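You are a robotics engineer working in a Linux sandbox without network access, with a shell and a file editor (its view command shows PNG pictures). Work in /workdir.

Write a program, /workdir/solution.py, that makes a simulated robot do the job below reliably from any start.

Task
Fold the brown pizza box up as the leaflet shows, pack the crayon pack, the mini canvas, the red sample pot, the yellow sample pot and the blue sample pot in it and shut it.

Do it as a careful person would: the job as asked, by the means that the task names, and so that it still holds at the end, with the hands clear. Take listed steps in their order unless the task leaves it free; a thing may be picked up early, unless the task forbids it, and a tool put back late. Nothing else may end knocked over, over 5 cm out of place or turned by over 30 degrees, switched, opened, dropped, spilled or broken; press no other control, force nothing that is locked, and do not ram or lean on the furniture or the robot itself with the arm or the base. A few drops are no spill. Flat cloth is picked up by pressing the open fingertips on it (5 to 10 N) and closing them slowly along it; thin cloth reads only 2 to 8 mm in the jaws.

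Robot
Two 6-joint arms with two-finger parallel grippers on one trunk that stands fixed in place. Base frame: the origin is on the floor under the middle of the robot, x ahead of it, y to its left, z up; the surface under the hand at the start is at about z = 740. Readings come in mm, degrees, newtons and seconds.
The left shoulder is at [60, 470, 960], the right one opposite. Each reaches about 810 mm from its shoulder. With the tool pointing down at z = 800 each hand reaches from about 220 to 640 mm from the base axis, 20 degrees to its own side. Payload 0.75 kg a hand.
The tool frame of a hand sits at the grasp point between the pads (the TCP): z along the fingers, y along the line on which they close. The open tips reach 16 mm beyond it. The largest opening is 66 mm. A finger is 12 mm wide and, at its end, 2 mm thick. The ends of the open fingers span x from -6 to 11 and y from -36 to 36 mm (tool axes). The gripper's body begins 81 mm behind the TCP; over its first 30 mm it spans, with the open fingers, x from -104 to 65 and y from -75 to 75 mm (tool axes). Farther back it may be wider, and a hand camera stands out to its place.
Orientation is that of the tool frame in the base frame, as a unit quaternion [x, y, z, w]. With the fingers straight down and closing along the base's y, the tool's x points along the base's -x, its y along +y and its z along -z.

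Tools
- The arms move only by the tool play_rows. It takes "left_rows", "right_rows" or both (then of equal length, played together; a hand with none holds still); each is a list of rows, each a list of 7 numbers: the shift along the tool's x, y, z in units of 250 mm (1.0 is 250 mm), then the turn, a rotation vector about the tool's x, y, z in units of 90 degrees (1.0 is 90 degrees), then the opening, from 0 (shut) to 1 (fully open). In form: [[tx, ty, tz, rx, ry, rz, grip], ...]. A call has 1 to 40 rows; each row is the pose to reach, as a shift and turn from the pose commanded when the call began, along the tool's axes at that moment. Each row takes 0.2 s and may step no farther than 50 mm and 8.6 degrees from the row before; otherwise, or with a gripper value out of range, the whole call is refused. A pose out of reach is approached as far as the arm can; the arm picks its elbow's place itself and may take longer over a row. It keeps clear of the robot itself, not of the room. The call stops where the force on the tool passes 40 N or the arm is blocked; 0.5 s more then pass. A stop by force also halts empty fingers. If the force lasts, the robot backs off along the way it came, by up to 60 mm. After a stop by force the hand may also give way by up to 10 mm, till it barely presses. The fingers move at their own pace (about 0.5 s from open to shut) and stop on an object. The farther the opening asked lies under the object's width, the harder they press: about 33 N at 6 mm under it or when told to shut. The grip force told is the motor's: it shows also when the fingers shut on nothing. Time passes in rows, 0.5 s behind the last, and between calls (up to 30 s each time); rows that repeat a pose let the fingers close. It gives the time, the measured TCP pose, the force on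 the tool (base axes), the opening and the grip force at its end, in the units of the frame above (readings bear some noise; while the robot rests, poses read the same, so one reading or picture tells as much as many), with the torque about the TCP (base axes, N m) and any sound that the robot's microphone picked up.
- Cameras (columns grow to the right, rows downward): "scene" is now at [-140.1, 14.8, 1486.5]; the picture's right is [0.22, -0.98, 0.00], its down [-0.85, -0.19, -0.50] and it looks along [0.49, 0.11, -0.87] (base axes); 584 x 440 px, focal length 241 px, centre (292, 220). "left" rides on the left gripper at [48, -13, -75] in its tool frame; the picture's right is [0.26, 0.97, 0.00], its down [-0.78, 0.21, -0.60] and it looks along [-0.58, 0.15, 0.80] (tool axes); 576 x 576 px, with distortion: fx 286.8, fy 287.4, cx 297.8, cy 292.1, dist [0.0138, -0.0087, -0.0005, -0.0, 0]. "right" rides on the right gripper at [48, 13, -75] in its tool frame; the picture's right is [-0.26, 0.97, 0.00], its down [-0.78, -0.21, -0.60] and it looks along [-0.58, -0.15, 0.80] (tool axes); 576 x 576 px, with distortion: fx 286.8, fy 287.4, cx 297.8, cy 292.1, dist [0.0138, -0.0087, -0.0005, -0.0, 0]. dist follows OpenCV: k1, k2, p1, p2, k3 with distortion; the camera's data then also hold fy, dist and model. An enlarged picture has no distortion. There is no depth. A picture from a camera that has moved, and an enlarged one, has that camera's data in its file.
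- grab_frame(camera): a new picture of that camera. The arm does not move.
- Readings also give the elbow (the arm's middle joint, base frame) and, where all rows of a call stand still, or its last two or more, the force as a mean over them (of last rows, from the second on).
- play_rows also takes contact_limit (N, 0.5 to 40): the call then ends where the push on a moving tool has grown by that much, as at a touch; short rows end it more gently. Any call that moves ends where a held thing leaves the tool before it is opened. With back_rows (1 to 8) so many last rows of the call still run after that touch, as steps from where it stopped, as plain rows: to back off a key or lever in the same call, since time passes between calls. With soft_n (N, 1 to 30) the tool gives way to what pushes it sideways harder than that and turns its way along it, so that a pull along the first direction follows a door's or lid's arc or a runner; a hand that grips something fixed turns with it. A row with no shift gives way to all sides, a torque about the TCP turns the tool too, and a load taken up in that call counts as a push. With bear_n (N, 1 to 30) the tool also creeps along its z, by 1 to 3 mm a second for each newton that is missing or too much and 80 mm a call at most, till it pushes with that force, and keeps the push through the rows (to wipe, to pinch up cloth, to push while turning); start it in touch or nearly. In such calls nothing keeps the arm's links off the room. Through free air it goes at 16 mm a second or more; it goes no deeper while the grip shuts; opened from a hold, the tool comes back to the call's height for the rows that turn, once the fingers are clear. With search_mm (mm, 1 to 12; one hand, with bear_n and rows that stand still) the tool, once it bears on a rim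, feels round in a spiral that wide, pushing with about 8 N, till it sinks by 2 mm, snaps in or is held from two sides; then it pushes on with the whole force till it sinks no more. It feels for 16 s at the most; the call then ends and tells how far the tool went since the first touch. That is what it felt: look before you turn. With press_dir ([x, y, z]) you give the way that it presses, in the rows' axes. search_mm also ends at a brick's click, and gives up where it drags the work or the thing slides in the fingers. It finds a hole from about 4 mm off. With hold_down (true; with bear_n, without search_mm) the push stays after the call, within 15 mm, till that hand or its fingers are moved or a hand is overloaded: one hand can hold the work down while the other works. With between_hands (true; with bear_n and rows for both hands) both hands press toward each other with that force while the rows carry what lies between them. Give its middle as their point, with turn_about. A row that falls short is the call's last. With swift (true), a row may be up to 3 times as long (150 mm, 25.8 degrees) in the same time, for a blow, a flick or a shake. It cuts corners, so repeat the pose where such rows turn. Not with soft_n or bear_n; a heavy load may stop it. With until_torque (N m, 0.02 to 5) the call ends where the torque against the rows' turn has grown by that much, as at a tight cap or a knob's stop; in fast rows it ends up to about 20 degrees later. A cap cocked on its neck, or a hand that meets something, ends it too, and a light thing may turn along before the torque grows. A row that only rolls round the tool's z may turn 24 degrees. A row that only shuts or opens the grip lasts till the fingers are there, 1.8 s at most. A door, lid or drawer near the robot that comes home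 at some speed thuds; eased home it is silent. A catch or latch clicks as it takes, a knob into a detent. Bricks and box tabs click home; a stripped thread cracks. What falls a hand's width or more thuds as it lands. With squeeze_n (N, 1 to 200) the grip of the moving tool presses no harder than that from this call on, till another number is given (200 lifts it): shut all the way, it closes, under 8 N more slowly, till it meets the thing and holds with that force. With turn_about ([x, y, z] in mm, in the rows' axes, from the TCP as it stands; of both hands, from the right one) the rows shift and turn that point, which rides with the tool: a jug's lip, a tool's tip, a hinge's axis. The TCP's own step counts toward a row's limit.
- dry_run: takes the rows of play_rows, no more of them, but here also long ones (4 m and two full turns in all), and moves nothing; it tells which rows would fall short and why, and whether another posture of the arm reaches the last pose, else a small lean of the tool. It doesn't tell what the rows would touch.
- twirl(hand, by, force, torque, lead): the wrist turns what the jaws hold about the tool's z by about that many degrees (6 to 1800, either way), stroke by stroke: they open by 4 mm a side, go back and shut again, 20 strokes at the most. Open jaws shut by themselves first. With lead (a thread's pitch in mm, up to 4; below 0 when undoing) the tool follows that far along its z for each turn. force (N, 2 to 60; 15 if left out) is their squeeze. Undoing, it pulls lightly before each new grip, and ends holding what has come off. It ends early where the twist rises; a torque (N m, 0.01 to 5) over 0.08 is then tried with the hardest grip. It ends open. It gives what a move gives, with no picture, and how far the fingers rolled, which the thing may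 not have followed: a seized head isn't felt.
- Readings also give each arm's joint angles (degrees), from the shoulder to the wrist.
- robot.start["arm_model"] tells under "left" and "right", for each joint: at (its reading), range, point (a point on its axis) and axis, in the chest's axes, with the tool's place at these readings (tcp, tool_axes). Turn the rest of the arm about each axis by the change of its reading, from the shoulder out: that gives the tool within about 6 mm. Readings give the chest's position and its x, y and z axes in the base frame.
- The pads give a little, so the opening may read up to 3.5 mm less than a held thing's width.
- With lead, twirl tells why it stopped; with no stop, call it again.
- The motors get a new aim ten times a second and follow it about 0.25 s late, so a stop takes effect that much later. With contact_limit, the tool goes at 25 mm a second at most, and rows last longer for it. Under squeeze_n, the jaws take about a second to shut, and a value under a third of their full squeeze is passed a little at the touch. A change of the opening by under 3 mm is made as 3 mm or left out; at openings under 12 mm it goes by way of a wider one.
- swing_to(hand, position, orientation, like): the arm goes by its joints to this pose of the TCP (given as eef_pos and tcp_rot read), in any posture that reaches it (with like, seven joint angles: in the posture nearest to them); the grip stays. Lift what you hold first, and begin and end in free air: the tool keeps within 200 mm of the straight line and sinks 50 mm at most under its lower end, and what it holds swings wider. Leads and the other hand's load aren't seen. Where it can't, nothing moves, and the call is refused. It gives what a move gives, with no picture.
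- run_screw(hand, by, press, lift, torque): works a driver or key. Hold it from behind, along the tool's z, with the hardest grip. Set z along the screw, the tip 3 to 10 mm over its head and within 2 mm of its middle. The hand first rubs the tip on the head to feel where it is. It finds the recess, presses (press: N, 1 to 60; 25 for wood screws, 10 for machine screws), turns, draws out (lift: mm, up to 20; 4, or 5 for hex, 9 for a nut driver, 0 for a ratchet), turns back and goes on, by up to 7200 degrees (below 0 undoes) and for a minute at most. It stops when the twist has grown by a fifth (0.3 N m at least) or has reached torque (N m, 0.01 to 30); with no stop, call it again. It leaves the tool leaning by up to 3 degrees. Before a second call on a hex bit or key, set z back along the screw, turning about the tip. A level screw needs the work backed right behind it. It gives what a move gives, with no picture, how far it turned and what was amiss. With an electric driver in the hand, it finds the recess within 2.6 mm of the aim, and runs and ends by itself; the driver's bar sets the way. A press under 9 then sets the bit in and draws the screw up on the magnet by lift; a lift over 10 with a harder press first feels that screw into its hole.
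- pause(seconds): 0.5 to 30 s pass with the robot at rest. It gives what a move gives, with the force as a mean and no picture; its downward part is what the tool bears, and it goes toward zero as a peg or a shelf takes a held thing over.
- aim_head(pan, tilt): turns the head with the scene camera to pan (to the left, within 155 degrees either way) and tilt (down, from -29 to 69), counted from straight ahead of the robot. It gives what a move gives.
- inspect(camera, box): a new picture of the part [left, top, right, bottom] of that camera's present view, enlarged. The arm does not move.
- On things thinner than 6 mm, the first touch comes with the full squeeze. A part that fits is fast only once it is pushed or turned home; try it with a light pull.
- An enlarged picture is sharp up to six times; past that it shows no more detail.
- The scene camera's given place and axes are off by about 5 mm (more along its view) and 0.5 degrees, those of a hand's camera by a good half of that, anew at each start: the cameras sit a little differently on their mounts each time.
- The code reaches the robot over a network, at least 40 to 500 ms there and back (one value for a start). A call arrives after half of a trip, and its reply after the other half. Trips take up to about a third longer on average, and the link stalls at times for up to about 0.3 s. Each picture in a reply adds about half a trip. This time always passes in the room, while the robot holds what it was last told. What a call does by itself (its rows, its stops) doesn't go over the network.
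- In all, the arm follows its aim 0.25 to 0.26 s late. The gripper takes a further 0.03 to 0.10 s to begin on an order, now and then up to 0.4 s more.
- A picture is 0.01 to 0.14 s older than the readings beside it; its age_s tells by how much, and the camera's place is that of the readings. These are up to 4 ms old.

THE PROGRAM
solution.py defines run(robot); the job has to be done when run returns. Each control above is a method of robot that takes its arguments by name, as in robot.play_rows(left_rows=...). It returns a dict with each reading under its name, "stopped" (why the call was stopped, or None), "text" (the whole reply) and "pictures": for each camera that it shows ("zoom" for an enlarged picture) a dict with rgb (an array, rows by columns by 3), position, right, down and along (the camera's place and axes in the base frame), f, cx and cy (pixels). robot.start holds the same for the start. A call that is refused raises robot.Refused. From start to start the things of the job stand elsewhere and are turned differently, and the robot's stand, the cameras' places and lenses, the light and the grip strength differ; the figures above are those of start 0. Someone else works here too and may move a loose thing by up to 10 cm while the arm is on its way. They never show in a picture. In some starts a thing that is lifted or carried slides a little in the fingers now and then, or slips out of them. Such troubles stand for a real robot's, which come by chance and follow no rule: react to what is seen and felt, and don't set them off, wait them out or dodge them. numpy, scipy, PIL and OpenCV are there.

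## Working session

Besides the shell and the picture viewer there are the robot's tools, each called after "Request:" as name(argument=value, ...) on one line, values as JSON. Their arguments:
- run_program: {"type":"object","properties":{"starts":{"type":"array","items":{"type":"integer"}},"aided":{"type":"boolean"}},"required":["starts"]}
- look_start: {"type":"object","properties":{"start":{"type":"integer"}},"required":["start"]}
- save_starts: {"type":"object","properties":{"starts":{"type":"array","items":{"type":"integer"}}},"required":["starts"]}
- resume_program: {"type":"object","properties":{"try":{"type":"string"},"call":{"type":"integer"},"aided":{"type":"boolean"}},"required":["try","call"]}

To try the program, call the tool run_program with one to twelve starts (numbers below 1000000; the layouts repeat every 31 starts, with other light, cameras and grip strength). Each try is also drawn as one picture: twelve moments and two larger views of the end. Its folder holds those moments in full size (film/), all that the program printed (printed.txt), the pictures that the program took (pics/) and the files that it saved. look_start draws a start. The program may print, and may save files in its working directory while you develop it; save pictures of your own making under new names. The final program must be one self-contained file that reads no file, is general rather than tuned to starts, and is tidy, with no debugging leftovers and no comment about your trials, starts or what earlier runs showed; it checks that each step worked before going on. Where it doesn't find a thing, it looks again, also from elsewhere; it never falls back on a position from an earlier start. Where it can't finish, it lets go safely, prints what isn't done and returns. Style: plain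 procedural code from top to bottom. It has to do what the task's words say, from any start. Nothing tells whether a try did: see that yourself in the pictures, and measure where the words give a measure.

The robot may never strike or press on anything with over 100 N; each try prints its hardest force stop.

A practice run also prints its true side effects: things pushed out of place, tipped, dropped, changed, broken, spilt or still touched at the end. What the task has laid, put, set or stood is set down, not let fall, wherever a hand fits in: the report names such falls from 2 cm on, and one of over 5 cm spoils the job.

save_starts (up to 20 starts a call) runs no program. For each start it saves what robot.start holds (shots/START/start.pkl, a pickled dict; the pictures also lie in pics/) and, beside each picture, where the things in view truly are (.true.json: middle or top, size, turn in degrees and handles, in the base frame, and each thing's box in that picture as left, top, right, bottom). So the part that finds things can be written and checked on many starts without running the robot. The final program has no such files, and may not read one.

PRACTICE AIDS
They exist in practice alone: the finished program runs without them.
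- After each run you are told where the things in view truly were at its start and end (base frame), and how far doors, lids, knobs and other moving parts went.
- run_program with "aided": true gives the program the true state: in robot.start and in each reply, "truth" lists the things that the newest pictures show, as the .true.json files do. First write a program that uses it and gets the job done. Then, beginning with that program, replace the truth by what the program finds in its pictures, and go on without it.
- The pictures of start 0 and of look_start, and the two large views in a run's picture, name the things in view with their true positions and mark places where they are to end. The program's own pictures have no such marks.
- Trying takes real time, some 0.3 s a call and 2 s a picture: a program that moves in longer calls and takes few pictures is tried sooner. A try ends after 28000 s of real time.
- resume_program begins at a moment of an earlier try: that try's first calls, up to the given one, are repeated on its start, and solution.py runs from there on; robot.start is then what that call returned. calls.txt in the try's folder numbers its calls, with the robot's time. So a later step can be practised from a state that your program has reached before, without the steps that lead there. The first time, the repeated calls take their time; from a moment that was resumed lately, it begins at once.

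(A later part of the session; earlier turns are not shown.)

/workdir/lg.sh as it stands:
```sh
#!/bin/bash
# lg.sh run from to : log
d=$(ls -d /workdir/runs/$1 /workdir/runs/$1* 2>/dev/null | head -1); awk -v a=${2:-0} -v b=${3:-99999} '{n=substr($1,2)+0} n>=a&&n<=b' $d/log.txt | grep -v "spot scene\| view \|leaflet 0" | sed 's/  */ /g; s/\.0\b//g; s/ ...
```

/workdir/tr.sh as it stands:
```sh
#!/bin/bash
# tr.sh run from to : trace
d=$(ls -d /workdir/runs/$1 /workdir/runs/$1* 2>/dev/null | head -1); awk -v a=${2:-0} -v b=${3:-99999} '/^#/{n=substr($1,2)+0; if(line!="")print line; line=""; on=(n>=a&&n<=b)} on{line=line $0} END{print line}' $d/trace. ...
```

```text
truly, at the end (base frame, mm): brown pizza box middle [299.0, 24.0, 741.0], turned -10.0 degrees; crayon pack middle [269.0, -7.0, 750.0], turned 80.0 degrees; brown pizza box inside top [299.0, 25.0, 742.0], turned -10.0 degrees; mini canvas middle [274.0, 67.0, 750.0], turned -100.0 degrees; red sample pot middle [346.0, -26.0, 751.0], turned -121.0 degrees; yellow sample pot middle [355.0, 21.0, 751.0], turned 103.0 degrees; blue sample pot middle [339.0, 69.0, 751.0], turned -110.0 degrees; brown pizza box wall top middle [284.0, -67.0, 793.0], turned to 89.8 degrees (shut 90.0, open 0.0); brown pizza box front wall middle [283.0, -69.0, 767.0], turned to 89.5 degrees (shut 90.0, open 0.0); brown pizza box inner wall middle [284.0, -64.0, 767.0], turned to 89.4 degrees (shut 90.0, open 0.0)
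truly, parts that move: brown pizza box left side turns from 90 (shut) to 0 (open) degrees: 0 at the start, 0 to 147.3 on the way, 89.2 at the end; brown pizza box left back ear turns from 90 (shut) to 0 (open) degrees: 0 at the start, -22.6 to 156.9 on the way, 89.9 at the end; brown pizza box left front ear turns from 90 (shut) to 0 (open) degrees: -0 at the start, -22.7 to 154.9 on the way, 89.6 at the end; brown pizza box back wall turns from 90 (shut) to 0 (open) degrees: -0 at the start, -0.2 to 90.5 on the way, 89.4 at the end; brown pizza box front wall turns from 90 (shut) to 0 (open) degrees: -0 at the start, -0 to 92.2 on the way, 89.5 at the end; brown pizza box wall top turns from 90 (shut) to 0 (open) degrees: -0 at the start, -0.1 to 102.6 on the way, 89.8 at the end; brown pizza box right side turns from 90 (shut) to 0 (open) degrees: 0 at the start, 0 to 148.1 on the way, 89.2 at the end; brown pizza box inner wall turns from 90 (shut) to 0 (open) degrees: -0 at the start, -0 to 106.7 on the way, 89.4 at the end

start 91: the program ran to its end; ended at 2278 s after 988 calls; force stops 0; side effects: none; picture: runs/088_start91/film.png
truly, at the start (base frame, mm): brown pizza box middle [360.0, 97.0, 741.0], turned 10.0 degrees; crayon pack middle [325.0, -194.0, 748.0], turned -25.0 degrees; brown pizza box inside top [360.0, 98.0, 742.0], turned 10.0 degrees; mini canvas middle [221.0, -218.0, 748.0], turned 12.0 degrees; red sample pot middle [438.0, -147.0, 749.0], turned -39.0 degrees; yellow sample pot middle [532.0, -188.0, 749.0], turned -93.0 degrees; blue sample pot middle [503.0, -130.0, 749.0], turned -21.0 degrees; brown pizza box left side middle [245.0, 76.0, 741.0], turned to 0.0 degrees (shut 90.0, open 0.0); brown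 pizza box left front ear middle [267.0, -44.0, 741.0], turned to -0.0 degrees (shut 90.0, open 0.0); brown pizza box front wall middle [382.0, -22.0, 741.0], turned to -0.0 degrees (shut 90.0, open 0.0); brown pizza box wall top middle [387.0, -50.0, 741.0], turned to -0.0 degrees (shut 90.0, open 0.0); brown pizza box inner wall middle [392.0, -77.0, 741.0], turned to -0.0 degrees (shut 90.0, open 0.0); brown pizza box left back ear middle [224.0, 194.0, 741.0], turned to 0.0 degrees (shut 90.0, open 0.0); brown pizza box back wall middle [338.0, 216.0, 741.0], turned to -0.0 degrees (shut 90.0, open 0.0); brown pizza box right side middle [475.0, 118.0, 741.0], turned to 0.0 degrees (shut 90.0, open 0.0); brown pizza box right front ear middle [497.0, -2.0, 741.0], turned to -0.0 degrees (shut 90.0, open 0.0)
truly, at the end (base frame, mm): brown pizza box middle [372.0, -63.0, 741.0], turned -12.0 degrees; crayon pack middle [338.0, -93.0, 750.0], turned -102.0 degrees; brown pizza box inside top [373.0, -62.0, 742.0], turned -12.0 degrees; mini canvas middle [221.0, -218.0, 748.0], turned 12.0 degrees; red sample pot middle [475.0, -217.0, 749.0], turned -128.0 degrees; yellow sample pot middle [532.0, -188.0, 749.0], turned -93.0 degrees; blue sample pot middle [503.0, -130.0, 749.0], turned -21.0 degrees; brown pizza box wall top middle [353.0, -154.0, 793.0], turned to 89.2 degrees (shut 90.0, open 0.0); brown pizza box front wall middle [353.0, -156.0, 767.0], turned to 89.5 degrees (shut 90.0, open 0.0); brown pizza box inner wall middle [354.0, -151.0, 767.0], turned to 90.0 degrees (shut 90.0, open 0.0); brown pizza box left side middle [283.0, -44.0, 767.0], turned to 89.2 degrees (shut 90.0, open 0.0); brown pizza box right side middle [462.0, -82.0, 767.0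], turned to 89.2 degrees (shut 90.0, open 0.0); brown pizza box left back ear middle [330.0, 41.0, 767.0], turned to 88.4 degrees (shut 90.0, open 0.0); brown pizza box right back ear middle [454.0, 14.0, 767.0], turned to 88.7 degrees (shut 90.0, open 0.0); brown pizza box back wall middle [397.0, 52.0, 752.0], turned to 25.4 degrees (shut 90.0, open 0.0); brown pizza box lid flap middle [437.0, 242.0, 856.0], turned to 59.2 degrees (shut 90.0, open 0.0)
truly, parts that move: brown pizza box left side turns from 90 (shut) to 0 (open) degrees: 0 at the start, 0 to 150 on the way, 89.2 at the end; brown pizza box left front ear turns from 90 (shut) to 0 (open) degrees: -0 at the start, -27.7 to 155.2 on the way, 89.6 at the end; brown pizza box front wall turns from 90 (shut) to 0 (open) degrees: -0 at the start, -0 to 90.6 on the way, 89.5 at the end; brown pizza box wall top turns from 90 (shut) to 0 (open) degrees: -0 at the start, -0 to 102 on the way, 89.2 at the end; brown pizza box inner wall turns from 90 (shut) to 0 (open) degrees: -0 at the start, -0 to 107.4 on the way, 90 at the end; brown pizza box left back ear turns from 90 (shut) to 0 (open) degrees: 0 at the start, -27.7 to 154 on the way, 88.4 at the end; brown pizza box back wall turns from 90 (shut) to 0 (open) degrees: -0 at the start, -0.2 to 27.1 on the way, 25.4 at the end; brown pizza box right side turns from 90 (shut) to 0 (open) degrees: 0 at the start, 0 to 148.7 on the way, 89.2 at the end
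Not done: not all things are packed (out of reach)

start 36: the program ran to its end; ended at 1467 s after 650 calls; force stops 0; side effects: none; picture: runs/088_start36/film.png
truly, at the start (base frame, mm): brown pizza box middle [304.0, 65.0, 741.0], turned 5.0 degrees; crayon pack middle [632.0, -126.0, 748.0], turned -135.0 degrees; brown pizza box inside top [304.0, 66.0, 742.0], turned 5.0 degrees; mini canvas middle [334.0, -164.0, 749.0], turned 35.0 degrees; red sample pot middle [471.0, -211.0, 749.0], turned -159.0 degrees; yellow sample pot middle [509.0, -146.0, 749.0], turned 15.0 degrees; blue sample pot middle [569.0, -238.0, 749.0], turned -107.0 degrees; brown pizza box right side middle [420.0, 76.0, 741.0], turned to 0.0 degrees (shut 90.0, open 0.0); brown pizza box back wall middle [292.0, 185.0, 741.0], turned to -0.0 degrees (shut 90.0, open 0.0); brown pizza box front wall middle [315.0, -55.0, 741.0], turned to -0.0 degrees (shut 90.0, open 0.0); brown pizza box right back ear middle [409.0, 196.0, 741.0], turned to 0.0 degrees (shut 90.0, open 0.0); brown pizza box right front ear middle [431.0, -45.0, 741.0], turned to -0.0 degrees (shut 90.0, open 0.0); brown pizza box wall top middle [318.0, -83.0, 741.0], turned to -0.0 degrees (shut 90.0, open 0.0); brown pizza box inner wall middle [320.0, -111.0, 741.0], turned to -0.0 degrees (shut 90.0, open 0.0); brown pizza box left back ear middle [176.0, 173.0, 741.0], turned to 0.0 degrees (shut 90.0, open 0.0); box leaflet middle [620.0, 171.0, 873.0], turned -94.0 degrees
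truly, at the end (base frame, mm): brown pizza box middle [371.0, -62.0, 741.0], turned -5.0 degrees; brown pizza box wall top middle [363.0, -155.0, 793.0], turned to 90.5 degrees (shut 90.0, open 0.0); brown pizza box left front ear middle [302.0, -149.0, 767.0], turned to 89.6 degrees (shut 90.0, open 0.0); brown pizza box front wall middle [363.0, -157.0, 767.0], turned to 89.5 degrees (shut 90.0, open 0.0); brown pizza box inner wall middle [364.0, -152.0, 767.0], turned to 88.7 degrees (shut 90.0, open 0.0); brown pizza box lid flap middle [364.0, -149.0, 765.0], turned to 87.3 degrees (shut 90.0, open 0.0); brown pizza box lid middle [372.0, -58.0, 790.0], turned to 92.8 degrees (shut 90.0, open 0.0)
truly, parts that move: brown pizza box right side turns from 90 (shut) to 0 (open) degrees: 0 at the start, 0 to 147.4 on the way, 89.4 at the end; brown pizza box back wall turns from 90 (shut) to 0 (open) degrees: -0 at the start, -0.2 to 90.5 on the way, 89.1 at the end; brown pizza box front wall turns from 90 (shut) to 0 (open) degrees: -0 at the start, -0 to 91.4 on the way, 89.5 at the end; brown pizza box right back ear turns from 90 (shut) to 0 (open) degrees: 0 at the start, -22 to 154.5 on the way, 89.5 at the end; brown pizza box right front ear turns from 90 (shut) to 0 (open) degrees: -0 at the start, -22.1 to 155.9 on the way, 89.6 at the end; brown pizza box wall top turns from 90 (shut) to 0 (open) degrees: -0 at the start, -0 to 102.1 on the way, 90.5 at the end; brown pizza box inner wall turns from 90 (shut) to 0 (open) degrees: -0 at the start, -0 to 107.5 on the way, 88.7 at the end; brown pizza box left back ear turns from 90 (shut) to 0 (open) degrees: 0 at the start, -24.4 to 156.3 on the way, 89.5 at the end

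start 42: the program ran to its end; ended at 1600 s after 609 calls; force stops 0; side effects: none; picture: runs/088_start42/film.png
truly, at the start (base frame, mm): brown pizza box middle [300.0, 1.0, 741.0], turned -10.0 degrees; crayon pack middle [667.0, -168.0, 748.0], turned 68.0 degrees; brown pizza box inside top [300.0, 2.0, 742.0], turned -10.0 degrees; mini canvas middle [333.0, -280.0, 748.0], turned -79.0 degrees; red sample pot middle [315.0, -168.0, 751.0], turned 174.0 degrees; yellow sample pot middle [517.0, -102.0, 749.0], turned 90.0 degrees; blue sample pot middle [465.0, -207.0, 749.0], turned -10.0 degrees; brown pizza box back wall middle [322.0, 119.0, 741.0], turned to -0.0 degrees (shut 90.0, open 0.0); brown pizza box left side middle [185.0, 21.0, 741.0], turned to -0.0 degrees (shut 90.0, open 0.0); brown pizza box left back ear middle [207.0, 139.0, 741.0], turned to 0.0 degrees (shut 90.0, open 0.0); brown pizza box right side middle [415.0, -20.0, 741.0], turned to 0.0 degrees (shut 90.0, open 0.0); brown pizza box front wall middle [279.0, -118.0, 741.0], turned to -0.0 degrees (shut 90.0, open 0.0); brown pizza box right back ear middle [436.0, 98.0, 741.0], turned to 0.0 degrees (shut 90.0, open 0.0); brown pizza box right front ear middle [393.0, -140.0, 741.0], turned to 0.0 degrees (shut 90.0, open 0.0); brown pizza box wall top middle [274.0, -146.0, 741.0], turned to 0.0 degrees (shut 90.0, open 0.0); brown pizza box lid middle [343.0, 235.0, 741.0], turned to 0.0 degrees (shut 90.0, open 0.0)
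truly, at the end (base frame, mm): brown pizza box middle [365.0, -51.0, 741.0], turned -4.0 degrees; brown pizza box wall top middle [358.0, -143.0, 793.0], turned to 90.3 degrees (shut 90.0, open 0.0); brown pizza box front wall middle [358.0, -145.0, 767.0], turned to 89.5 degrees (shut 90.0, open 0.0); brown pizza box left front ear middle [296.0, -138.0, 767.0], turned to 89.6 degrees (shut 90.0, open 0.0); brown pizza box inner wall middle [358.0, -140.0, 767.0], turned to 88.9 degrees (shut 90.0, open 0.0); brown pizza box lid flap middle [359.0, -137.0, 765.0], turned to 87.4 degrees (shut 90.0, open 0.0)
truly, parts that move: brown pizza box back wall turns from 90 (shut) to 0 (open) degrees: -0 at the start, -0.2 to 90.5 on the way, 89.2 at the end; brown pizza box left side turns from 90 (shut) to 0 (open) degrees: -0 at the start, -0 to 146.6 on the way, 89.2 at the end; brown pizza box left back ear turns from 90 (shut) to 0 (open) degrees: 0 at the start, -20 to 155.5 on the way, 90 at the end; brown pizza box right side turns from 90 (shut) to 0 (open) degrees: 0 at the start, 0 to 147.8 on the way, 89.2 at the end; brown pizza box front wall turns from 90 (shut) to 0 (open) degrees: -0 at the start, -0 to 91 on the way, 89.5 at the end; brown pizza box right back ear turns from 90 (shut) to 0 (open) degrees: 0 at the start, -23.4 to 157.1 on the way, 89.5 at the end; brown pizza box right front ear turns from 90 (shut) to 0 (open) degrees: 0 at the start, -23.4 to 155.2 on the way, 89.6 at the end; brown pizza box wall top turns from 90 (shut) to 0 (open) degrees: 0 at the start, 0 to 102.3 on the way, 90.3 at the end

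start 13: the program ran to its end; ended at 1410 s after 551 calls; force stops 0; side effects: none; picture: runs/088_start13/film.png
truly, at the start (base frame, mm): brown pizza box middle [319.0, 113.0, 741.0], turned -11.0 degrees; crayon pack middle [452.0, -137.0, 748.0], turned -114.0 degrees; brown pizza box inside top [319.0, 114.0, 742.0], turned -11.0 degrees; mini canvas middle [228.0, -153.0, 748.0], turned -170.0 degrees; red sample pot middle [359.0, -177.0, 749.0], turned 63.0 degrees; yellow sample pot middle [553.0, -248.0, 749.0], turned -142.0 degrees; blue sample pot middle [545.0, -173.0, 749.0], turned -96.0 degrees; brown pizza box right side middle [434.0, 90.0, 741.0], turned to 0.0 degrees (shut 90.0, open 0.0); brown pizza box back wall middle [342.0, 231.0, 741.0], turned to -0.0 degrees (shut 90.0, open 0.0); brown pizza box front wall middle [295.0, -6.0, 741.0], turned to -0.0 degrees (shut 90.0, open 0.0); brown pizza box left side middle [204.0, 135.0, 741.0], turned to -0.0 degrees (shut 90.0, open 0.0); brown pizza box wall top middle [290.0, -34.0, 741.0], turned to -0.0 degrees (shut 90.0, open 0.0); brown pizza box right front ear middle [410.0, -29.0, 741.0], turned to -0.0 degrees (shut 90.0, open 0.0); brown pizza box right back ear middle [457.0, 207.0, 741.0], turned to 0.0 degrees (shut 90.0, open 0.0); brown pizza box inner wall middle [284.0, -61.0, 741.0], turned to -0.0 degrees (shut 90.0, open 0.0); brown pizza box left back ear middle [228.0, 253.0, 741.0], turned to 0.0 degrees (shut 90.0, open 0.0)
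truly, at the end (base frame, mm): brown pizza box wall top middle [354.0, -140.0, 793.0], turned to 88.9 degrees (shut 90.0, open 0.0); brown pizza box front wall middle [353.0, -142.0, 767.0], turned to 89.5 degrees (shut 90.0, open 0.0); brown pizza box inner wall middle [354.0, -137.0, 767.0], turned to 90.3 degrees (shut 90.0, open 0.0); brown pizza box lid flap middle [354.0, -134.0, 765.0], turned to 86.7 degrees (shut 90.0, open 0.0)
truly, parts that move: brown pizza box right side turns from 90 (shut) to 0 (open) degrees: 0 at the start, 0 to 147.4 on the way, 89.4 at the end; brown pizza box back wall turns from 90 (shut) to 0 (open) degrees: -0 at the start, -0.2 to 90.5 on the way, 88.6 at the end; brown pizza box front wall turns from 90 (shut) to 0 (open) degrees: -0 at the start, -0 to 90.8 on the way, 89.5 at the end; brown pizza box left side turns from 90 (shut) to 0 (open) degrees: -0 at the start, -0 to 149.8 on the way, 89.2 at the end; brown pizza box wall top turns from 90 (shut) to 0 (open) degrees: -0 at the start, -0 to 102.5 on the way, 88.9 at the end; brown pizza box right front ear turns from 90 (shut) to 0 (open) degrees: -0 at the start, -22.6 to 155.2 on the way, 89.6 at the end; brown pizza box right back ear turns from 90 (shut) to 0 (open) degrees: 0 at the start, -22.5 to 155.4 on the way, 90 at the end; brown pizza box inner wall turns from 90 (shut) to 0 (open) degrees: -0 at the start, -0 to 107.2 on the way, 90.3 at the end

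start 23: the program ran to its end; ended at 1220 s after 537 calls; force stops 0; side effects: none; picture: runs/088_start23/film.png
truly, at the start (base frame, mm): brown pizza box middle [364.0, 104.0, 741.0], turned 12.0 degrees; crayon pack middle [409.0, -161.0, 748.0], turned -143.0 degrees; brown pizza box inside top [363.0, 105.0, 742.0], turned 12.0 degrees; mini canvas middle [256.0, -200.0, 748.0], turned -39.0 degrees; red sample pot middle [263.0, -102.0, 749.0], turned -107.0 degrees; yellow sample pot middle [370.0, -251.0, 749.0], turned -82.0 degrees; blue sample pot middle [559.0, -223.0, 749.0], turned 169.0 degrees; brown pizza box left side middle [249.0, 79.0, 741.0], turned to 0.0 degrees (shut 90.0, open 0.0); brown pizza box left front ear middle [275.0, -39.0, 741.0], turned to -0.0 degrees (shut 90.0, open 0.0); brown pizza box front wall middle [389.0, -14.0, 741.0], turned to -0.0 degrees (shut 90.0, open 0.0); brown pizza box wall top middle [395.0, -42.0, 741.0], turned to -0.0 degrees (shut 90.0, open 0.0); brown pizza box inner wall middle [401.0, -69.0, 741.0], turned to -0.0 degrees (shut 90.0, open 0.0); brown pizza box left back ear middle [224.0, 197.0, 741.0], turned to 0.0 degrees (shut 90.0, open 0.0); brown pizza box back wall middle [338.0, 222.0, 741.0], turned to -0.0 degrees (shut 90.0, open 0.0); brown pizza box right side middle [478.0, 128.0, 741.0], turned to 0.0 degrees (shut 90.0, open 0.0); brown pizza box right front ear middle [503.0, 9.0, 741.0], turned to -0.0 degrees (shut 90.0, open 0.0)
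truly, at the end (base frame, mm): brown pizza box wall top middle [380.0, -144.0, 793.0], turned to 90.1 degrees (shut 90.0, open 0.0); brown pizza box front wall middle [380.0, -146.0, 767.0], turned to 89.5 degrees (shut 90.0, open 0.0); brown pizza box inner wall middle [380.0, -141.0, 767.0], turned to 89.1 degrees (shut 90.0, open 0.0); brown pizza box lid flap middle [381.0, -138.0, 765.0], turned to 87.5 degrees (shut 90.0, open 0.0)
truly, parts that move: brown pizza box left side turns from 90 (shut) to 0 (open) degrees: 0 at the start, 0 to 148.2 on the way, 89.2 at the end; brown pizza box left front ear turns from 90 (shut) to 0 (open) degrees: -0 at the start, -25.3 to 154.5 on the way, 89.6 at the end; brown pizza box front wall turns from 90 (shut) to 0 (open) degrees: -0 at the start, -0 to 91.8 on the way, 89.5 at the end; brown pizza box wall top turns from 90 (shut) to 0 (open) degrees: -0 at the start, -0 to 102.5 on the way, 90.1 at the end; brown pizza box inner wall turns from 90 (shut) to 0 (open) degrees: -0 at the start, -0 to 105.6 on the way, 89.1 at the end; brown pizza box left back ear turns from 90 (shut) to 0 (open) degrees: 0 at the start, -25.2 to 155.4 on the way, 89.6 at the end; brown pizza box back wall turns from 90 (shut) to 0 (open) degrees: -0 at the start, -0.2 to 90.5 on the way, 89.3 at the end; brown pizza box right side turns from 90 (shut) to 0 (open) degrees: 0 at the start, 0 to 147.1 on the way, 89.2 at the end

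start 24: the program ran to its end; ended at 1295 s after 561 calls; force stops 0; side effects: none; picture: runs/088_start24/film.png
truly, at the start (base frame, mm): brown pizza box middle [284.0, 141.0, 741.0], turned 2.0 degrees; crayon pack middle [439.0, -125.0, 748.0], turned -84.0 degrees; brown pizza box inside top [284.0, 142.0, 742.0], turned 2.0 degrees; mini canvas middle [318.0, -190.0, 748.0], turned -83.0 degrees; red sample pot middle [614.0, -146.0, 749.0], turned -70.0 degrees; yellow sample pot middle [547.0, -120.0, 749.0], turned 97.0 degrees; blue sample pot middle [464.0, -227.0, 749.0], turned -73.0 degrees; brown pizza box front wall middle [288.0, 20.0, 741.0], turned to -0.0 degrees (shut 90.0, open 0.0); brown pizza box right front ear middle [404.0, 24.0, 741.0], turned to -0.0 degrees (shut 90.0, open 0.0); brown pizza box wall top middle [289.0, -8.0, 741.0], turned to -0.0 degrees (shut 90.0, open 0.0); brown pizza box right side middle [401.0, 145.0, 741.0], turned to 0.0 degrees (shut 90.0, open 0.0); brown pizza box inner wall middle [289.0, -36.0, 741.0], turned to -0.0 degrees (shut 90.0, open 0.0); brown pizza box right back ear middle [397.0, 265.0, 741.0], turned to 0.0 degrees (shut 90.0, open 0.0); brown pizza box back wall middle [280.0, 262.0, 741.0], turned to -0.0 degrees (shut 90.0, open 0.0); box leaflet middle [617.0, 172.0, 873.0], turned -93.0 degrees; brown pizza box lid middle [276.0, 379.0, 741.0], turned to 0.0 degrees (shut 90.0, open 0.0)
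truly, at the end (base frame, mm): brown pizza box wall top middle [359.0, -138.0, 793.0], turned to 90.5 degrees (shut 90.0, open 0.0); brown pizza box front wall middle [359.0, -140.0, 767.0], turned to 89.5 degrees (shut 90.0, open 0.0); brown pizza box inner wall middle [359.0, -135.0, 767.0], turned to 88.7 degrees (shut 90.0, open 0.0); brown pizza box lid flap middle [359.0, -132.0, 765.0], turned to 86.3 degrees (shut 90.0, open 0.0)
truly, parts that move: brown pizza box front wall turns from 90 (shut) to 0 (open) degrees: -0 at the start, -0 to 91.3 on the way, 89.5 at the end; brown pizza box right front ear turns from 90 (shut) to 0 (open) degrees: -0 at the start, -22 to 155.2 on the way, 89.6 at the end; brown pizza box wall top turns from 90 (shut) to 0 (open) degrees: -0 at the start, -0 to 102.2 on the way, 90.5 at the end; brown pizza box right side turns from 90 (shut) to 0 (open) degrees: 0 at the start, 0 to 147.3 on the way, 89.4 at the end; brown pizza box inner wall turns from 90 (shut) to 0 (open) degrees: -0 at the start, -0 to 107.1 on the way, 88.7 at the end; brown pizza box right back ear turns from 90 (shut) to 0 (open) degrees: 0 at the start, -21.9 to 155 on the way, 89.5 at the end; brown pizza box back wall turns from 90 (shut) to 0 (open) degrees: -0 at the start, -0.2 to 90.5 on the way, 88.2 at the end; brown pizza box lid turns from 90 (shut) to 0 (open) degrees: 0 at the start, -2 to 93.7 on the way, 93.7 at the end

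start 27: the program ran to its end; ended at 1239 s after 518 calls; force stops 0; side effects: none; picture: runs/088_start27/film.png
truly, at the start (base frame, mm): brown pizza box middle [459.0, 16.0, 741.0], turned -6.0 degrees; crayon pack middle [445.0, -230.0, 748.0], turned -94.0 degrees; brown pizza box inside top [459.0, 17.0, 742.0], turned -6.0 degrees; mini canvas middle [327.0, -268.0, 748.0], turned 136.0 degrees; red sample pot middle [621.0, -233.0, 749.0], turned -36.0 degrees; yellow sample pot middle [544.0, -238.0, 749.0], turned -92.0 degrees; blue sample pot middle [303.0, -187.0, 749.0], turned 172.0 degrees; brown pizza box left side middle [343.0, 28.0, 741.0], turned to 0.0 degrees (shut 90.0, open 0.0); brown pizza box inner wall middle [442.0, -160.0, 741.0], turned to -0.0 degrees (shut 90.0, open 0.0); brown pizza box left front ear middle [331.0, -93.0, 741.0], turned to -0.0 degrees (shut 90.0, open 0.0); brown pizza box left back ear middle [355.0, 147.0, 741.0], turned to 0.0 degrees (shut 90.0, open 0.0); brown pizza box wall top middle [444.0, -132.0, 741.0], turned to -0.0 degrees (shut 90.0, open 0.0); brown pizza box front wall middle [447.0, -104.0, 741.0], turned to -0.0 degrees (shut 90.0, open 0.0); brown pizza box back wall middle [471.0, 136.0, 741.0], turned to -0.0 degrees (shut 90.0, open 0.0); brown pizza box right front ear middle [563.0, -116.0, 741.0], turned to -0.0 degrees (shut 90.0, open 0.0); brown pizza box left lid wing middle [375.0, 267.0, 741.0], turned to 0.0 degrees (shut 90.0, open 0.0)
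truly, at the end (base frame, mm): brown pizza box middle [388.0, -58.0, 741.0], turned -5.0 degrees; brown pizza box wall top middle [380.0, -150.0, 793.0], turned to 89.5 degrees (shut 90.0, open 0.0); brown pizza box left front ear middle [319.0, -145.0, 767.0], turned to 89.6 degrees (shut 90.0, open 0.0); brown pizza box front wall middle [380.0, -152.0, 767.0], turned to 89.5 degrees (shut 90.0, open 0.0); brown pizza box inner wall middle [381.0, -147.0, 767.0], turned to 89.7 degrees (shut 90.0, open 0.0); brown pizza box lid flap middle [381.0, -144.0, 765.0], turned to 86.8 degrees (shut 90.0, open 0.0)
truly, parts that move: brown pizza box left side turns from 90 (shut) to 0 (open) degrees: 0 at the start, 0 to 148.4 on the way, 89.2 at the end; brown pizza box inner wall turns from 90 (shut) to 0 (open) degrees: -0 at the start, -0 to 106.5 on the way, 89.7 at the end; brown pizza box left front ear turns from 90 (shut) to 0 (open) degrees: -0 at the start, -26 to 154.4 on the way, 89.6 at the end; brown pizza box left back ear turns from 90 (shut) to 0 (open) degrees: 0 at the start, -25.9 to 155.6 on the way, 89.6 at the end; brown pizza box wall top turns from 90 (shut) to 0 (open) degrees: -0 at the start, -0 to 101.9 on the way, 89.5 at the end; brown pizza box front wall turns from 90 (shut) to 0 (open) degrees: -0 at the start, -0 to 91.3 on the way, 89.5 at the end; brown pizza box back wall turns from 90 (shut) to 0 (open) degrees: -0 at the start, -0.2 to 90.5 on the way, 88.7 at the end; brown pizza box right front ear turns from 90 (shut) to 0 (open) degrees: -0 at the start, -27.7 to 156 on the way, 89.6 at the end

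start 30: the program ran to its end; ended at 1352 s after 562 calls; force stops 0; side effects: none; picture: runs/088_start30/film.png
truly, at the start (base frame, mm): brown pizza box middle [384.0, 145.0, 741.0], turned 29.0 degrees; crayon pack middle [385.0, -145.0, 748.0], turned 25.0 degrees; brown pizza box inside top [384.0, 146.0, 742.0], turned 29.0 degrees; mini canvas middle [258.0, -161.0, 748.0], turned -46.0 degrees; red sample pot middle [496.0, -133.0, 749.0], turned 71.0 degrees; yellow sample pot middle [571.0, -135.0, 749.0], turned 129.0 degrees; blue sample pot middle [687.0, -158.0, 749.0], turned -102.0 degrees; brown pizza box front wall middle [444.0, 39.0, 741.0], turned to -0.0 degrees (shut 90.0, open 0.0); brown pizza box right side middle [487.0, 202.0, 741.0], turned to 0.0 degrees (shut 90.0, open 0.0); brown pizza box left side middle [282.0, 87.0, 741.0], turned to 0.0 degrees (shut 90.0, open 0.0); brown pizza box wall top middle [457.0, 15.0, 741.0], turned to -0.0 degrees (shut 90.0, open 0.0); brown pizza box back wall middle [325.0, 250.0, 741.0], turned to -0.0 degrees (shut 90.0, open 0.0); brown pizza box right front ear middle [546.0, 96.0, 741.0], turned to -0.0 degrees (shut 90.0, open 0.0); brown pizza box inner wall middle [471.0, -10.0, 741.0], turned to -0.0 degrees (shut 90.0, open 0.0); brown pizza box left front ear middle [342.0, -18.0, 741.0], turned to -0.0 degrees (shut 90.0, open 0.0); brown pizza box right back ear middle [428.0, 306.0, 741.0], turned to 0.0 degrees (shut 90.0, open 0.0)
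truly, at the end (base frame, mm): brown pizza box middle [387.0, -58.0, 741.0], turned -5.0 degrees; crayon pack middle [360.0, -83.0, 750.0], turned 85.0 degrees; brown pizza box inside top [387.0, -56.0, 742.0], turned -5.0 degrees; yellow sample pot middle [443.0, -54.0, 751.0], turned 99.0 degrees; blue sample pot middle [422.0, -9.0, 751.0], turned -117.0 degrees; brown pizza box wall top middle [380.0, -150.0, 793.0], turned to 90.0 degrees (shut 90.0, open 0.0); brown pizza box left front ear middle [318.0, -145.0, 767.0], turned to 89.6 degrees (shut 90.0, open 0.0); brown pizza box front wall middle [379.0, -152.0, 767.0], turned to 89.5 degrees (shut 90.0, open 0.0); brown pizza box inner wall middle [380.0, -147.0, 767.0], turned to 89.2 degrees (shut 90.0, open 0.0); brown pizza box lid flap middle [380.0, -144.0, 765.0], turned to 87.1 degrees (shut 90.0, open 0.0)
truly, parts that move: brown pizza box front wall turns from 90 (shut) to 0 (open) degrees: -0 at the start, -0 to 91.7 on the way, 89.5 at the end; brown pizza box right side turns from 90 (shut) to 0 (open) degrees: 0 at the start, 0 to 147.1 on the way, 89.4 at the end; brown pizza box left side turns from 90 (shut) to 0 (open) degrees: 0 at the start, 0 to 147.5 on the way, 89.2 at the end; brown pizza box wall top turns from 90 (shut) to 0 (open) degrees: -0 at the start, -0 to 102.5 on the way, 90 at the end; brown pizza box back wall turns from 90 (shut) to 0 (open) degrees: -0 at the start, -0.2 to 90.5 on the way, 88.9 at the end; brown pizza box right front ear turns from 90 (shut) to 0 (open) degrees: -0 at the start, -21.5 to 155.4 on the way, 89.6 at the end; brown pizza box inner wall turns from 90 (shut) to 0 (open) degrees: -0 at the start, -0 to 105.7 on the way, 89.2 at the end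; brown pizza box left front ear turns from 90 (shut) to 0 (open) degrees: -0 at the start, -23.5 to 155.9 on the way, 89.6 at the end
```

```bash
cd /workdir; cp -r src old/src_088; python3 sum.py 088 2>&1 | cut -c1-260
```

```text
13 ['1410s', 'DONE'] lid 95.3/93.3 takes 8 drags 2 {'pack': 6}
     odd {'right lid wing': 98.9}
     #300 STOP stopped in row 3 (right hand): the held thing left the tool; the commanded pose is now the meas
     #304 STOP stopped in row 1 (right hand): the held thing left the tool; the commanded pose is now the meas
23 ['1219s', 'DONE'] lid 94.5/92.6 takes 7 drags 2 {'pack': 6}
     odd {'right lid wing': 96.5}
     #285 STOP stopped in row 3 (right hand): the held thing left the tool; the commanded pose is now the meas
     #288 STOP stopped in row 3 (right hand): the held thing left the tool; the commanded pose is now the meas
24 ['1295s', 'DONE'] lid 96.2/93.7 takes 7 drags 4 {'pack': 6}
27 ['1239s', 'DONE'] lid 95.7/93.2 takes 6 drags 2 {'pack': 6}
     odd {'right lid wing': 97.0}
     #266 STOP stopped in row 3 (right hand): the held thing left the tool; the commanded pose is now the meas
     #269 STOP stopped in row 3 (right hand): the held thing left the tool; the commanded pose is now the meas
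30 ['1351s', 'DONE'] lid 91.2/93.0 takes 8 drags 3 {'pack': 6}
     odd {'right lid wing': 95.4}
     #317 STOP stopped in row 3 (right hand): the held thing left the tool; the commanded pose is now the meas
36 ['1466s', 'DONE'] lid 95.2/92.8 takes 6 drags 4 {'near side': 4, 'near wing': 4, 'pack': 7}
     odd {'right lid wing': 95.3}
     #108 >> left hand out of reach, approached as far as the arm can: row 8 (row 8: the arm would meet the ro
     #110 HITCH near side out of reach
     #123 >> left hand out of reach, approached as far as the arm can: row 8 (row 8: the arm would meet the ro
     #125 HITCH near side out of reach
     #138 >> left hand out of reach, approached as far as the arm can: row 8 (row 8: the arm would meet the ro
     #140 HITCH near side out of reach
     #386 >> left hand out of reach, approached as far as the arm can: row 8 (row 8: the arm would meet the ro
     #388 HITCH near wing out of reach
38 ['1428s', 'DONE'] lid 95.0/92.4 takes 9 drags 2 {'near wing': 2, 'pack': 6}
     odd {'right lid wing': 95.8}
     #108 STOP stopped in row 7 (left hand): the force on the tool passed its limit at 40 N (the readings are 
     #110 HITCH near side stopped in row 7 (left hand): the force on the tool passed its limit at 40 N (the re
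     #113 stray
     #329 STOP stopped in row 3 (right hand): the held thing left the tool; the commanded pose is now the meas
     #332 STOP stopped in row 3 (right hand): the held thing left the tool; the commanded pose is now the meas
42 ['1599s', 'DONE'] lid 94.8/92.7 takes 9 drags 4 {'pack': 7}
     odd {'right lid wing': 96.0}
51 ['1218s', 'DONE'] lid 94.6/92.3 takes 6 drags 2 {'pack': 6}
     odd {'right lid wing': 95.8}
     #262 STOP stopped in row 3 (right hand): the held thing left the tool; the commanded pose is now the meas
52 ['1267s', 'DONE'] lid 92.6/92.8 takes 7 drags 2 {'pack': 6}
     odd {'right lid wing': 96.6}
     #114 STOP stopped in row 11 (left hand): the force on the tool passed its limit at 40 N (the readings are
     #116 HITCH near side stopped in row 11 (left hand): the force on the tool passed its limit at 40 N (the r
     #119 stray
     #119 stray
     #305 STOP stopped in row 3 (right hand): the held thing left the tool; the commanded pose is now the meas
     #309 STOP stopped in row 5 (left hand): the force on the tool passed its limit at 40 N (the readings are 
90 ['1706s', 'DONE'] lid 88.2/92.5 takes 11 drags 11 {'front': 2, 'pack': 6}
     odd {'right lid wing': 96.1}
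     #417 stray
     #580 stray
91 ['2276s', 'GAVE'] lid  takes 4 drags 5 {'near side': 2, 'near wing': 4, 'pack': 30}
     odd {'back wall': 25.4, 'lid flap': 59.4, 'lid': -1.6, 'right lid wing': 96.8}
     #554 >> right hand out of reach, approached as far as the arm can: row 3 (row 3: the arm would meet the r
     #556 HITCH pack out of reach
     #566 >> right hand out of reach, approached as far as the arm can: row 3 (row 3: the arm would meet the r
     #568 HITCH pack out of reach
     #577 >> right hand out of reach, approached as far as the arm can: row 2 (row 2: the arm would meet the r
     #579 HITCH pack out of reach
     #603 >> right hand out of reach, approached as far as the arm can: row 2 (row 2: the arm would meet the r
     #605 HITCH pack out of reach
far side 12.0: 15 15 28 27 16 16 16 15 16 15 25 16; far wing 11.5: 26 26 32 28 26 16 26 27 27 33 12 28; flap 11.5: 30 27 30 31 26 28 31 28 31 25 31 32; front 11.0: 14 14 13 16 14 8 8 16 14 8 3 18; front 13.0: 15; near side 12.5: 27 25 24 23 23 25 12 22 14 14 2
```

```bash
cd /workdir && ./lg.sh 088_start91 500 640 | cut -c1-330 | head -90
```

```text
#502 1296s see [358.7 -53.5 -11.7] 0.98 [2.7 2.5 0.3] {flap=(59.1 59.7)}
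#503 1296s plan back [358.7 -53.5 -11.7] least 14
#503 1296s STEP back
#508 1315s see [358.3 -53.7 -11.6] 0.97 [2.3 2.3 0.4]
#512 1322s see [358.9 -51.9 -11.7] 0.97 [1.9 3.1 0.3]
#521 1347s see [357.9 -52.5 -11.5] 0.97 [1.9 2.5 0.5] {back=(16.2 -0.2)}
#530 1382s see [357.3 -52.9 -11.7] 0.92 [2.3 2.1 0.3] {back=(25.8 27.1) lid=(0 -1.6)}
#531 1382s plan pack [357.3 -52.9 -11.7] least 34
#531 1382s STEP pack
#532 1382s see [357.3 -52.9 -11.7] 0.93 [2.3 2.1 0.3]
#536 1403s spot right crayon pack 0.81 [332.8 -237.2] 270
#539 1411s take crayon pack right height -0.19 width 49 tilt 0 off 0 to [323.5 -82.7 78.3]
#543 1422s put r err [-1.2 -1.5 1.4] tipz 7.3 F [-1.8 -1.9 -0.3] g 49
#547 1428s spot right crayon pack 0.83 [322.8 -83.2] 258.6
#548 1428s plan pack [357.3 -52.9 -11.7] least 34
#548 1428s STEP pack
#549 1428s see [357 -53.2 -11.7] 0.92 [2 2.8 0.3]
#553 1444s spot right mini canvas 0.86 [223.5 -216.9] 13.2
#554 1447s >> right hand out of reach, approached as far as the arm can: row 3 (row 3: the arm would meet the robot's body; short by 4 mm and 0 degrees)
#556 1449s HITCH pack out of reach
#558 1452s see [357.1 -53.1 -11.7] 0.92 [2.1 2.9 0.3]
#559 1452s plan pack [357.1 -53.1 -11.7] least 34
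#559 1452s STEP pack
#560 1452s see [357.1 -53 -11.7] 0.92 [2.1 3 0.3]
#562 1462s travel right None 0 5 need 0.05 got 3.1
#564 1465s spot right mini canvas 0.86 [224.1 -216.8] 13.2
#566 1470s >> right hand out of reach, approached as far as the arm can: row 3 (row 3: the arm would meet the robot's body; short by 5 mm and 0 degrees)
#568 1472s HITCH pack out of reach
#570 1475s see [357 -53 -11.7] 0.92 [2 3 0.3]
#571 1475s plan pack [357 -53 -11.7] least 34
#571 1475s STEP pack
#572 1475s see [357.1 -53 -11.7] 0.93 [2.1 3 0.3]
#574 1485s travel right None 0 5 need 0.64 got 3.6
#576 1488s spot right mini canvas 0.87 [223.5 -216.9] 13.2
#577 1490s >> right hand out of reach, approached as far as the arm can: row 2 (row 2: the arm would meet the robot's body; short by 3 mm and 0 degrees)
#579 1492s HITCH pack out of reach
#581 1495s see [357.1 -53 -11.7] 0.92 [2.1 3 0.3]
#582 1495s plan pack [357.1 -53 -11.7] (pack [335 -55 -12] 66) least 39
#585 1506s see [357.1 -52.9 -11.8] 0.9 [2.1 3.1 0.2]
#589 1513s see [356.9 -53.5 -11.8] 0.91 [1.9 2.5 0.2]
#591 1517s see [340 -54.5 -12.1] 0.91 [2 2.5 -0.1]
#593 1521s see [334.9 -54.1 -12.3] 0.91 [2.9 2.9 -0.3]
#595 1525s see [335.2 -54.3 -12.4] 0.92 [2.2 2.7 0.6]
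#595 1525s pulled [335 -55 -12] [335.2 -54.3 -12.4]
#596 1525s plan pack [335.2 -54.3 -12.4] least 38
#596 1525s STEP pack
#597 1525s see [335.2 -54.3 -12.4] 0.92 [2.2 2.7 0.6]
#601 1542s spot right mini canvas 0.86 [224.1 -216.8] 13.2
#603 1546s >> right hand out of reach, approached as far as the arm can: row 2 (row 2: the arm would meet the robot's body; short by 8 mm and 0 degrees)
#605 1548s HITCH pack out of reach
#607 1551s see [335.2 -54.3 -12.3] 0.92 [2.2 2.7 0.7]
#608 1551s plan pack [335.2 -54.3 -12.3] least 38
#608 1551s STEP pack
#609 1551s see [335.2 -54.4 -12.3] 0.92 [2.2 2.6 0.7]
#611 1561s travel right None 0 5 need 0.64 got 3.6
#613 1564s spot right mini canvas 0.87 [223.5 -216.9] 13.2
#614 1566s >> right hand out of reach, approached as far as the arm can: row 2 (row 2: the arm would meet the robot's body; short by 5 mm and 0 degrees)
#616 1568s HITCH pack out of reach
#618 1571s see [335.2 -54.4 -12.3] 0.92 [2.2 2.6 0.7]
#619 1571s plan pack [335.2 -54.4 -12.3] least 39
#619 1571s STEP pack
#620 1571s see [335.1 -54.4 -12.3] 0.92 [2.1 2.6 0.7]
#622 1580s travel right None 0 5 need 0.05 got 3.1
#624 1583s spot right mini canvas 0.86 [223.5 -216.9] 13.2
#625 1586s >> right hand out of reach, approached as far as the arm can: row 2 (row 2: the arm would meet the robot's body; short by 7 mm and 0 degrees)
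#627 1588s HITCH pack out of reach
#629 1591s see [335.1 -54.4 -12.3] 0.92 [2.1 2.6 0.7]
#630 1591s plan pack [335.1 -54.4 -12.3] least 38
#630 1591s STEP pack
#631 1591s see [335.1 -54.4 -12.3] 0.93 [2.1 2.6 0.7]
#633 1600s travel right None 0 5 need 0.05 got 3.1
#635 1603s spot right mini canvas 0.86 [223.5 -216.9] 13.2
#636 1606s >> right hand out of reach, approached as far as the arm can: row 2 (row 2: the arm would meet the robot's body; short by 4 mm and 0 degrees)
#638 1608s HITCH pack out of reach
#640 1611s see [335.1 -54.4 -12.3] 0.92 [2.1 2.6 0.7]
```

```bash
cd /workdir && ./lg.sh 088_start36 90 150 | cut -c1-330 | head -50; ./lg.sh 088_start36 370 400 | cut -c1-330 | head -30; echo; ./lg.sh 088_start38 95 118 | cut -c1-300;  ./tr.sh 088_start38 100 111; echo; ./lg.sh 088_start52 100 120 | cut -c1-300; ./tr.sh 088_start52 106 117
```

```text
#91 220s see [300.1 66.2 6.5] 0.95 [-0.9 0.2 0.5]
#94 226s see [360.8 67.3 3.7] 0.98 [-1.2 1.3 -0.3]
#96 229s see [377.5 65.7 1.3] 0.96 [-1.5 0.7 0.3]
#98 232s see [377.7 65.3 1.3] 0.97 [-1.3 0.3 0.3]
#98 232s dragged {right=(0 -60) left=(0 230)} [300.1 66.2 6.5] [380 65 0] [377.7 65.3 1.3]
#99 232s plan near side [377.7 65.3 1.3] (near side [380 65 0] 1) (far wing [370 -35 0] 3) least 1
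#99 232s STEP near side
#104 247s see [377.7 65.4 1.3] 0.97 [-1.3 0.4 0.3]
#105 251s pin r err [1.8 0.5 2.2] tipz 1.22 F [4.4 3.9 28.8] g 0
#106 251s see [378.5 66.3 1.3] 0.97 [-1.5 0.3 0.3]
#108 258s >> left hand out of reach, approached as far as the arm can: row 8 (row 8: the arm would meet the robot's body; short by 9 mm and 1 degrees)
#110 259s HITCH near side out of reach
#113 265s see [378.2 65.9 1.3] 1 [-1.8 0.9 0.3] {near side=(0 0.3)}
#114 265s plan near side [378.2 65.9 1.3] (near side [380 65 0] 1) (far wing [370 -35 0] 3) least 1
#114 265s STEP near side
#119 280s see [378.3 65.9 1.2] 0.98 [-1.7 0.9 0.2]
#120 284s pin r err [-0.4 0.7 2.1] tipz 1.17 F [1.8 2.4 30.5] g 0
#121 284s see [378.4 66.2 1.3] 0.98 [-1.6 1.2 0.3]
#123 290s >> left hand out of reach, approached as far as the arm can: row 8 (row 8: the arm would meet the robot's body; short by 9 mm and 1 degrees)
#125 292s HITCH near side out of reach
#128 298s see [378.1 65.9 1.2] 1 [-1.9 0.9 0.2] {near side=(0 0.3)}
#129 298s plan near side [378.1 65.9 1.2] (near side [380 65 0] 1) (far wing [370 -35 0] 3) least 1
#129 298s STEP near side
#134 313s see [378.2 65.9 1.2] 0.98 [-1.8 0.9 0.2]
#135 318s pin r err [1.3 0.3 2.3] tipz 1.37 F [5 3.3 27.2] g 0
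#136 318s see [378.5 66.3 1.2] 0.98 [-1.5 0.3 0.2]
#138 324s >> left hand out of reach, approached as far as the arm can: row 8 (row 8: the arm would meet the robot's body; short by 11 mm and 1 degrees)
#140 326s HITCH near side out of reach
#143 332s see [378.3 65.9 1.2] 1 [-1.7 0.9 0.2] {near side=(0 0.3)}
#144 332s plan near side [378.3 65.9 1.2] (near side [380 85 0] 1) (far wing [370 -35 0] 3) least 1
#376 857s see [371.1 -33 0.6] 0.99 [-0.9 1 -0.4] {far wing=(96.1 95.6)}
#377 857s plan near wing [371.1 -33 0.6] least 1
#377 857s STEP near wing
#382 872s see [370.8 -33.4 0.7] 0.99 [-1.2 0.6 -0.3]
#383 876s pin r err [1.1 1.1 1.9] tipz 1.02 F [5 6.5 25.4] g 0
#384 876s see [371.1 -32.4 0.7] 0.99 [-0.9 0.6 -0.3]
#386 883s >> left hand out of reach, approached as far as the arm can: row 8 (row 8: the arm would meet the robot's body; short by 10 mm and 1 degrees)
#388 884s HITCH near wing out of reach
#391 890s see [370.5 -34.1 0.7] 0.99 [-1.5 0.9 0.7] {near wing=(0 0.5)}
#392 890s plan near wing [370.5 -34.1 0.7] least 0
#392 890s STEP near wing
#397 905s see [370.5 -33.9 0.6] 0.98 [-1.5 1.1 0.6]
#398 909s pin r err [0.9 0.6 1.8] tipz 0.83 F [4.4 6.4 25.4] g 0
#399 909s see [370.8 -33.4 0.7] 0.98 [-1.2 0.6 -0.3]

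#98 245s see [378.4 156.4 -5.5] 0.98 [4.4 -0.6 -0.5] {far side=(84.8 86.2)}
#99 245s plan near side [378.4 156.4 -5.5] (near side [395 65 -4] 14) (far wing [380 -45 -4] 11) least 11
#106 272s see [378 155.8 -5.5] 0.96 [4 -0.2 -0.5]
#108 278s STOP stopped in row 7 (left hand): the force on the tool passed its limit at 40 N (the readings are from after the 
#110 279s HITCH near side stopped in row 7 (left hand): the force on the tool passed its limit at 40 N (the readings are from after the stop); the commanded pose is now the measured one
#113 285s see [383.8 137.2 -5.1] 0.51 [4.8 9.2 -0.1] {near side=(1.66 0.1)}
#113 285s see [383.1 128 -5.1] 0.96 stray [4.1 -0 -0.1] {near side=(1.19 0.1)}
#114 285s plan near side [383.1 128 -5.1] (far fe [380 75 -4] 28) (far wing [380 -45 -4] 11) least 3
#114 285s STEP near side
#100 lift_off l tip [88.3 69.1 136] err [-0 0.6 0.6] F [0.5 0.9 -0.4] g 66 pin 27
#101 travel l tip [-128.9 392.3 235.1] err [-2 -0.9 1.1] F [-0.2 -1.5 -0.7] g 66 pin 28
#102 lift_off {y=156} r tip [-44.3 -26.1 83] err [-1.2 -0.3 0.2] F [-2.3 -2.9 -1.6] g 0
#103 travel r tip [-31.1 -612.7 233.6] err [-1.6 -0.6 -0.4] F [-1 0 -1.3] g 66
#104 travel r tip [0.1 -55.4 76.6] err [-1.9 0.3 4.9] F [-2.9 -6.8 -1.4] g 0
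#105 travel l tip [0.8 230.6 71.8] err [-2.2 1 1.8] F [-2.7 1.1 -0.9] g 0
#107 drag {y=157} r tip [1.3 -54.6 6] err [-0.7 1.1 3.3] F [-1.9 -3.4 6.6] g 0 l tip [1.5 229.3 0.9] err [-1.4 -0.2 -0.1] F [-1.1 -1.3 5.3] g 0
#108 drag {x=379 y=128} r tip [11.6 -87.7 12.3] err [-0.4 -0.6 -0.3] F [2.2 0.6 -0.4] g 0 l tip [7.5 197.9 1.1] err [-0.1 -0.1 0.1] F [-0.1 -0.2 -0.1] g 0
#111 lift_off l tip [8.2 197.8 80.6] err [0.8 -0.1 -0.5] F [0.9 -1.1 0.1] g 0


#104 245s see [322.7 167.3 12.3] 0.8 [-1.3 0.3 0.3] {far side=(88.3 86.3)}
#105 245s plan near side [322.7 167.3 12.3] (near side [385 70 -4] 9) (far wing [370 -40 -4] 12) least 9
#112 273s see [321.7 166.6 12] 0.84 [-2.3 0.6 0]
#114 279s STOP stopped in row 11 (left hand): the force on the tool passed its limit at 40 N (the readings are from after the
#116 281s HITCH near side stopped in row 11 (left hand): the force on the tool passed its limit at 40 N (the readings are from after the stop); the commanded pose is now the measured one
#119 286s see [329.8 160.1 12.6] 0.08 [-32.2 45.1 6.6] {near side=(5 0.1)}
#119 286s see [355.5 176.3 4.9] 0.31 stray [-6.5 61.3 -1.1] {near side=(5 0.1)}
#119 286s see [360 115.4 5.9] 0.83 stray [-2 0.4 -0.1] {near side=(4.9 0.1)}
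#120 286s plan near side [360 115.4 5.9] (near side [385 70 -4] 9) (far wing [370 -40 -4] 12) least 9
#106 lift_off l tip [85.2 66 134.2] err [-3 0.6 -1.2] F [-2 0.7 -1.5] g 65.9 pin 27
#107 travel l tip [50.1 391.1 233.6] err [-1.4 0.5 -0.4] F [-2.3 -0.3 -2] g 65.9 pin 26
#108 lift_off {y=166} r tip [-42.8 -25.2 80.4] err [-0.5 1 0.1] F [3.5 5 -1.3] g 0
#109 travel r tip [-164.3 -596.6 236.4] err [-1.1 -0.3 2.4] F [-0.6 1 -0.2] g 65.8
#110 travel r tip [-0.2 -54 77.5] err [-3.4 2.5 5.9] F [-1.4 -2.8 -0.1] g 0
#111 travel l tip [1.8 228.5 72.7] err [-0.9 -0.2 2.7] F [0.7 0.4 0.6] g 0
#113 drag r tip [3.1 -57.1 4] err [-0.1 -0.7 1.3] F [-1.9 -2.8 7.2] g 0 l tip [2.9 228.8 2.2] err [0.3 0.1 1.2] F [-1.2 0.2 15.8] g 0
#114 drag {x=362 y=115 yaw=6} r tip [19 -124.6 5.7] err [-0.1 -0.2 -0] F [0.5 -0 -0.8] g 0 l tip [65.5 160.9 2.3] err [-0.3 0.4 0.2] F [0.1 1.4 -1.1] g 0
#117 lift_off l tip [64.9 159.7 81.5] err [-0.6 -1.2 -0.8] F [0.8 -0.1 -0.6] g 0
```

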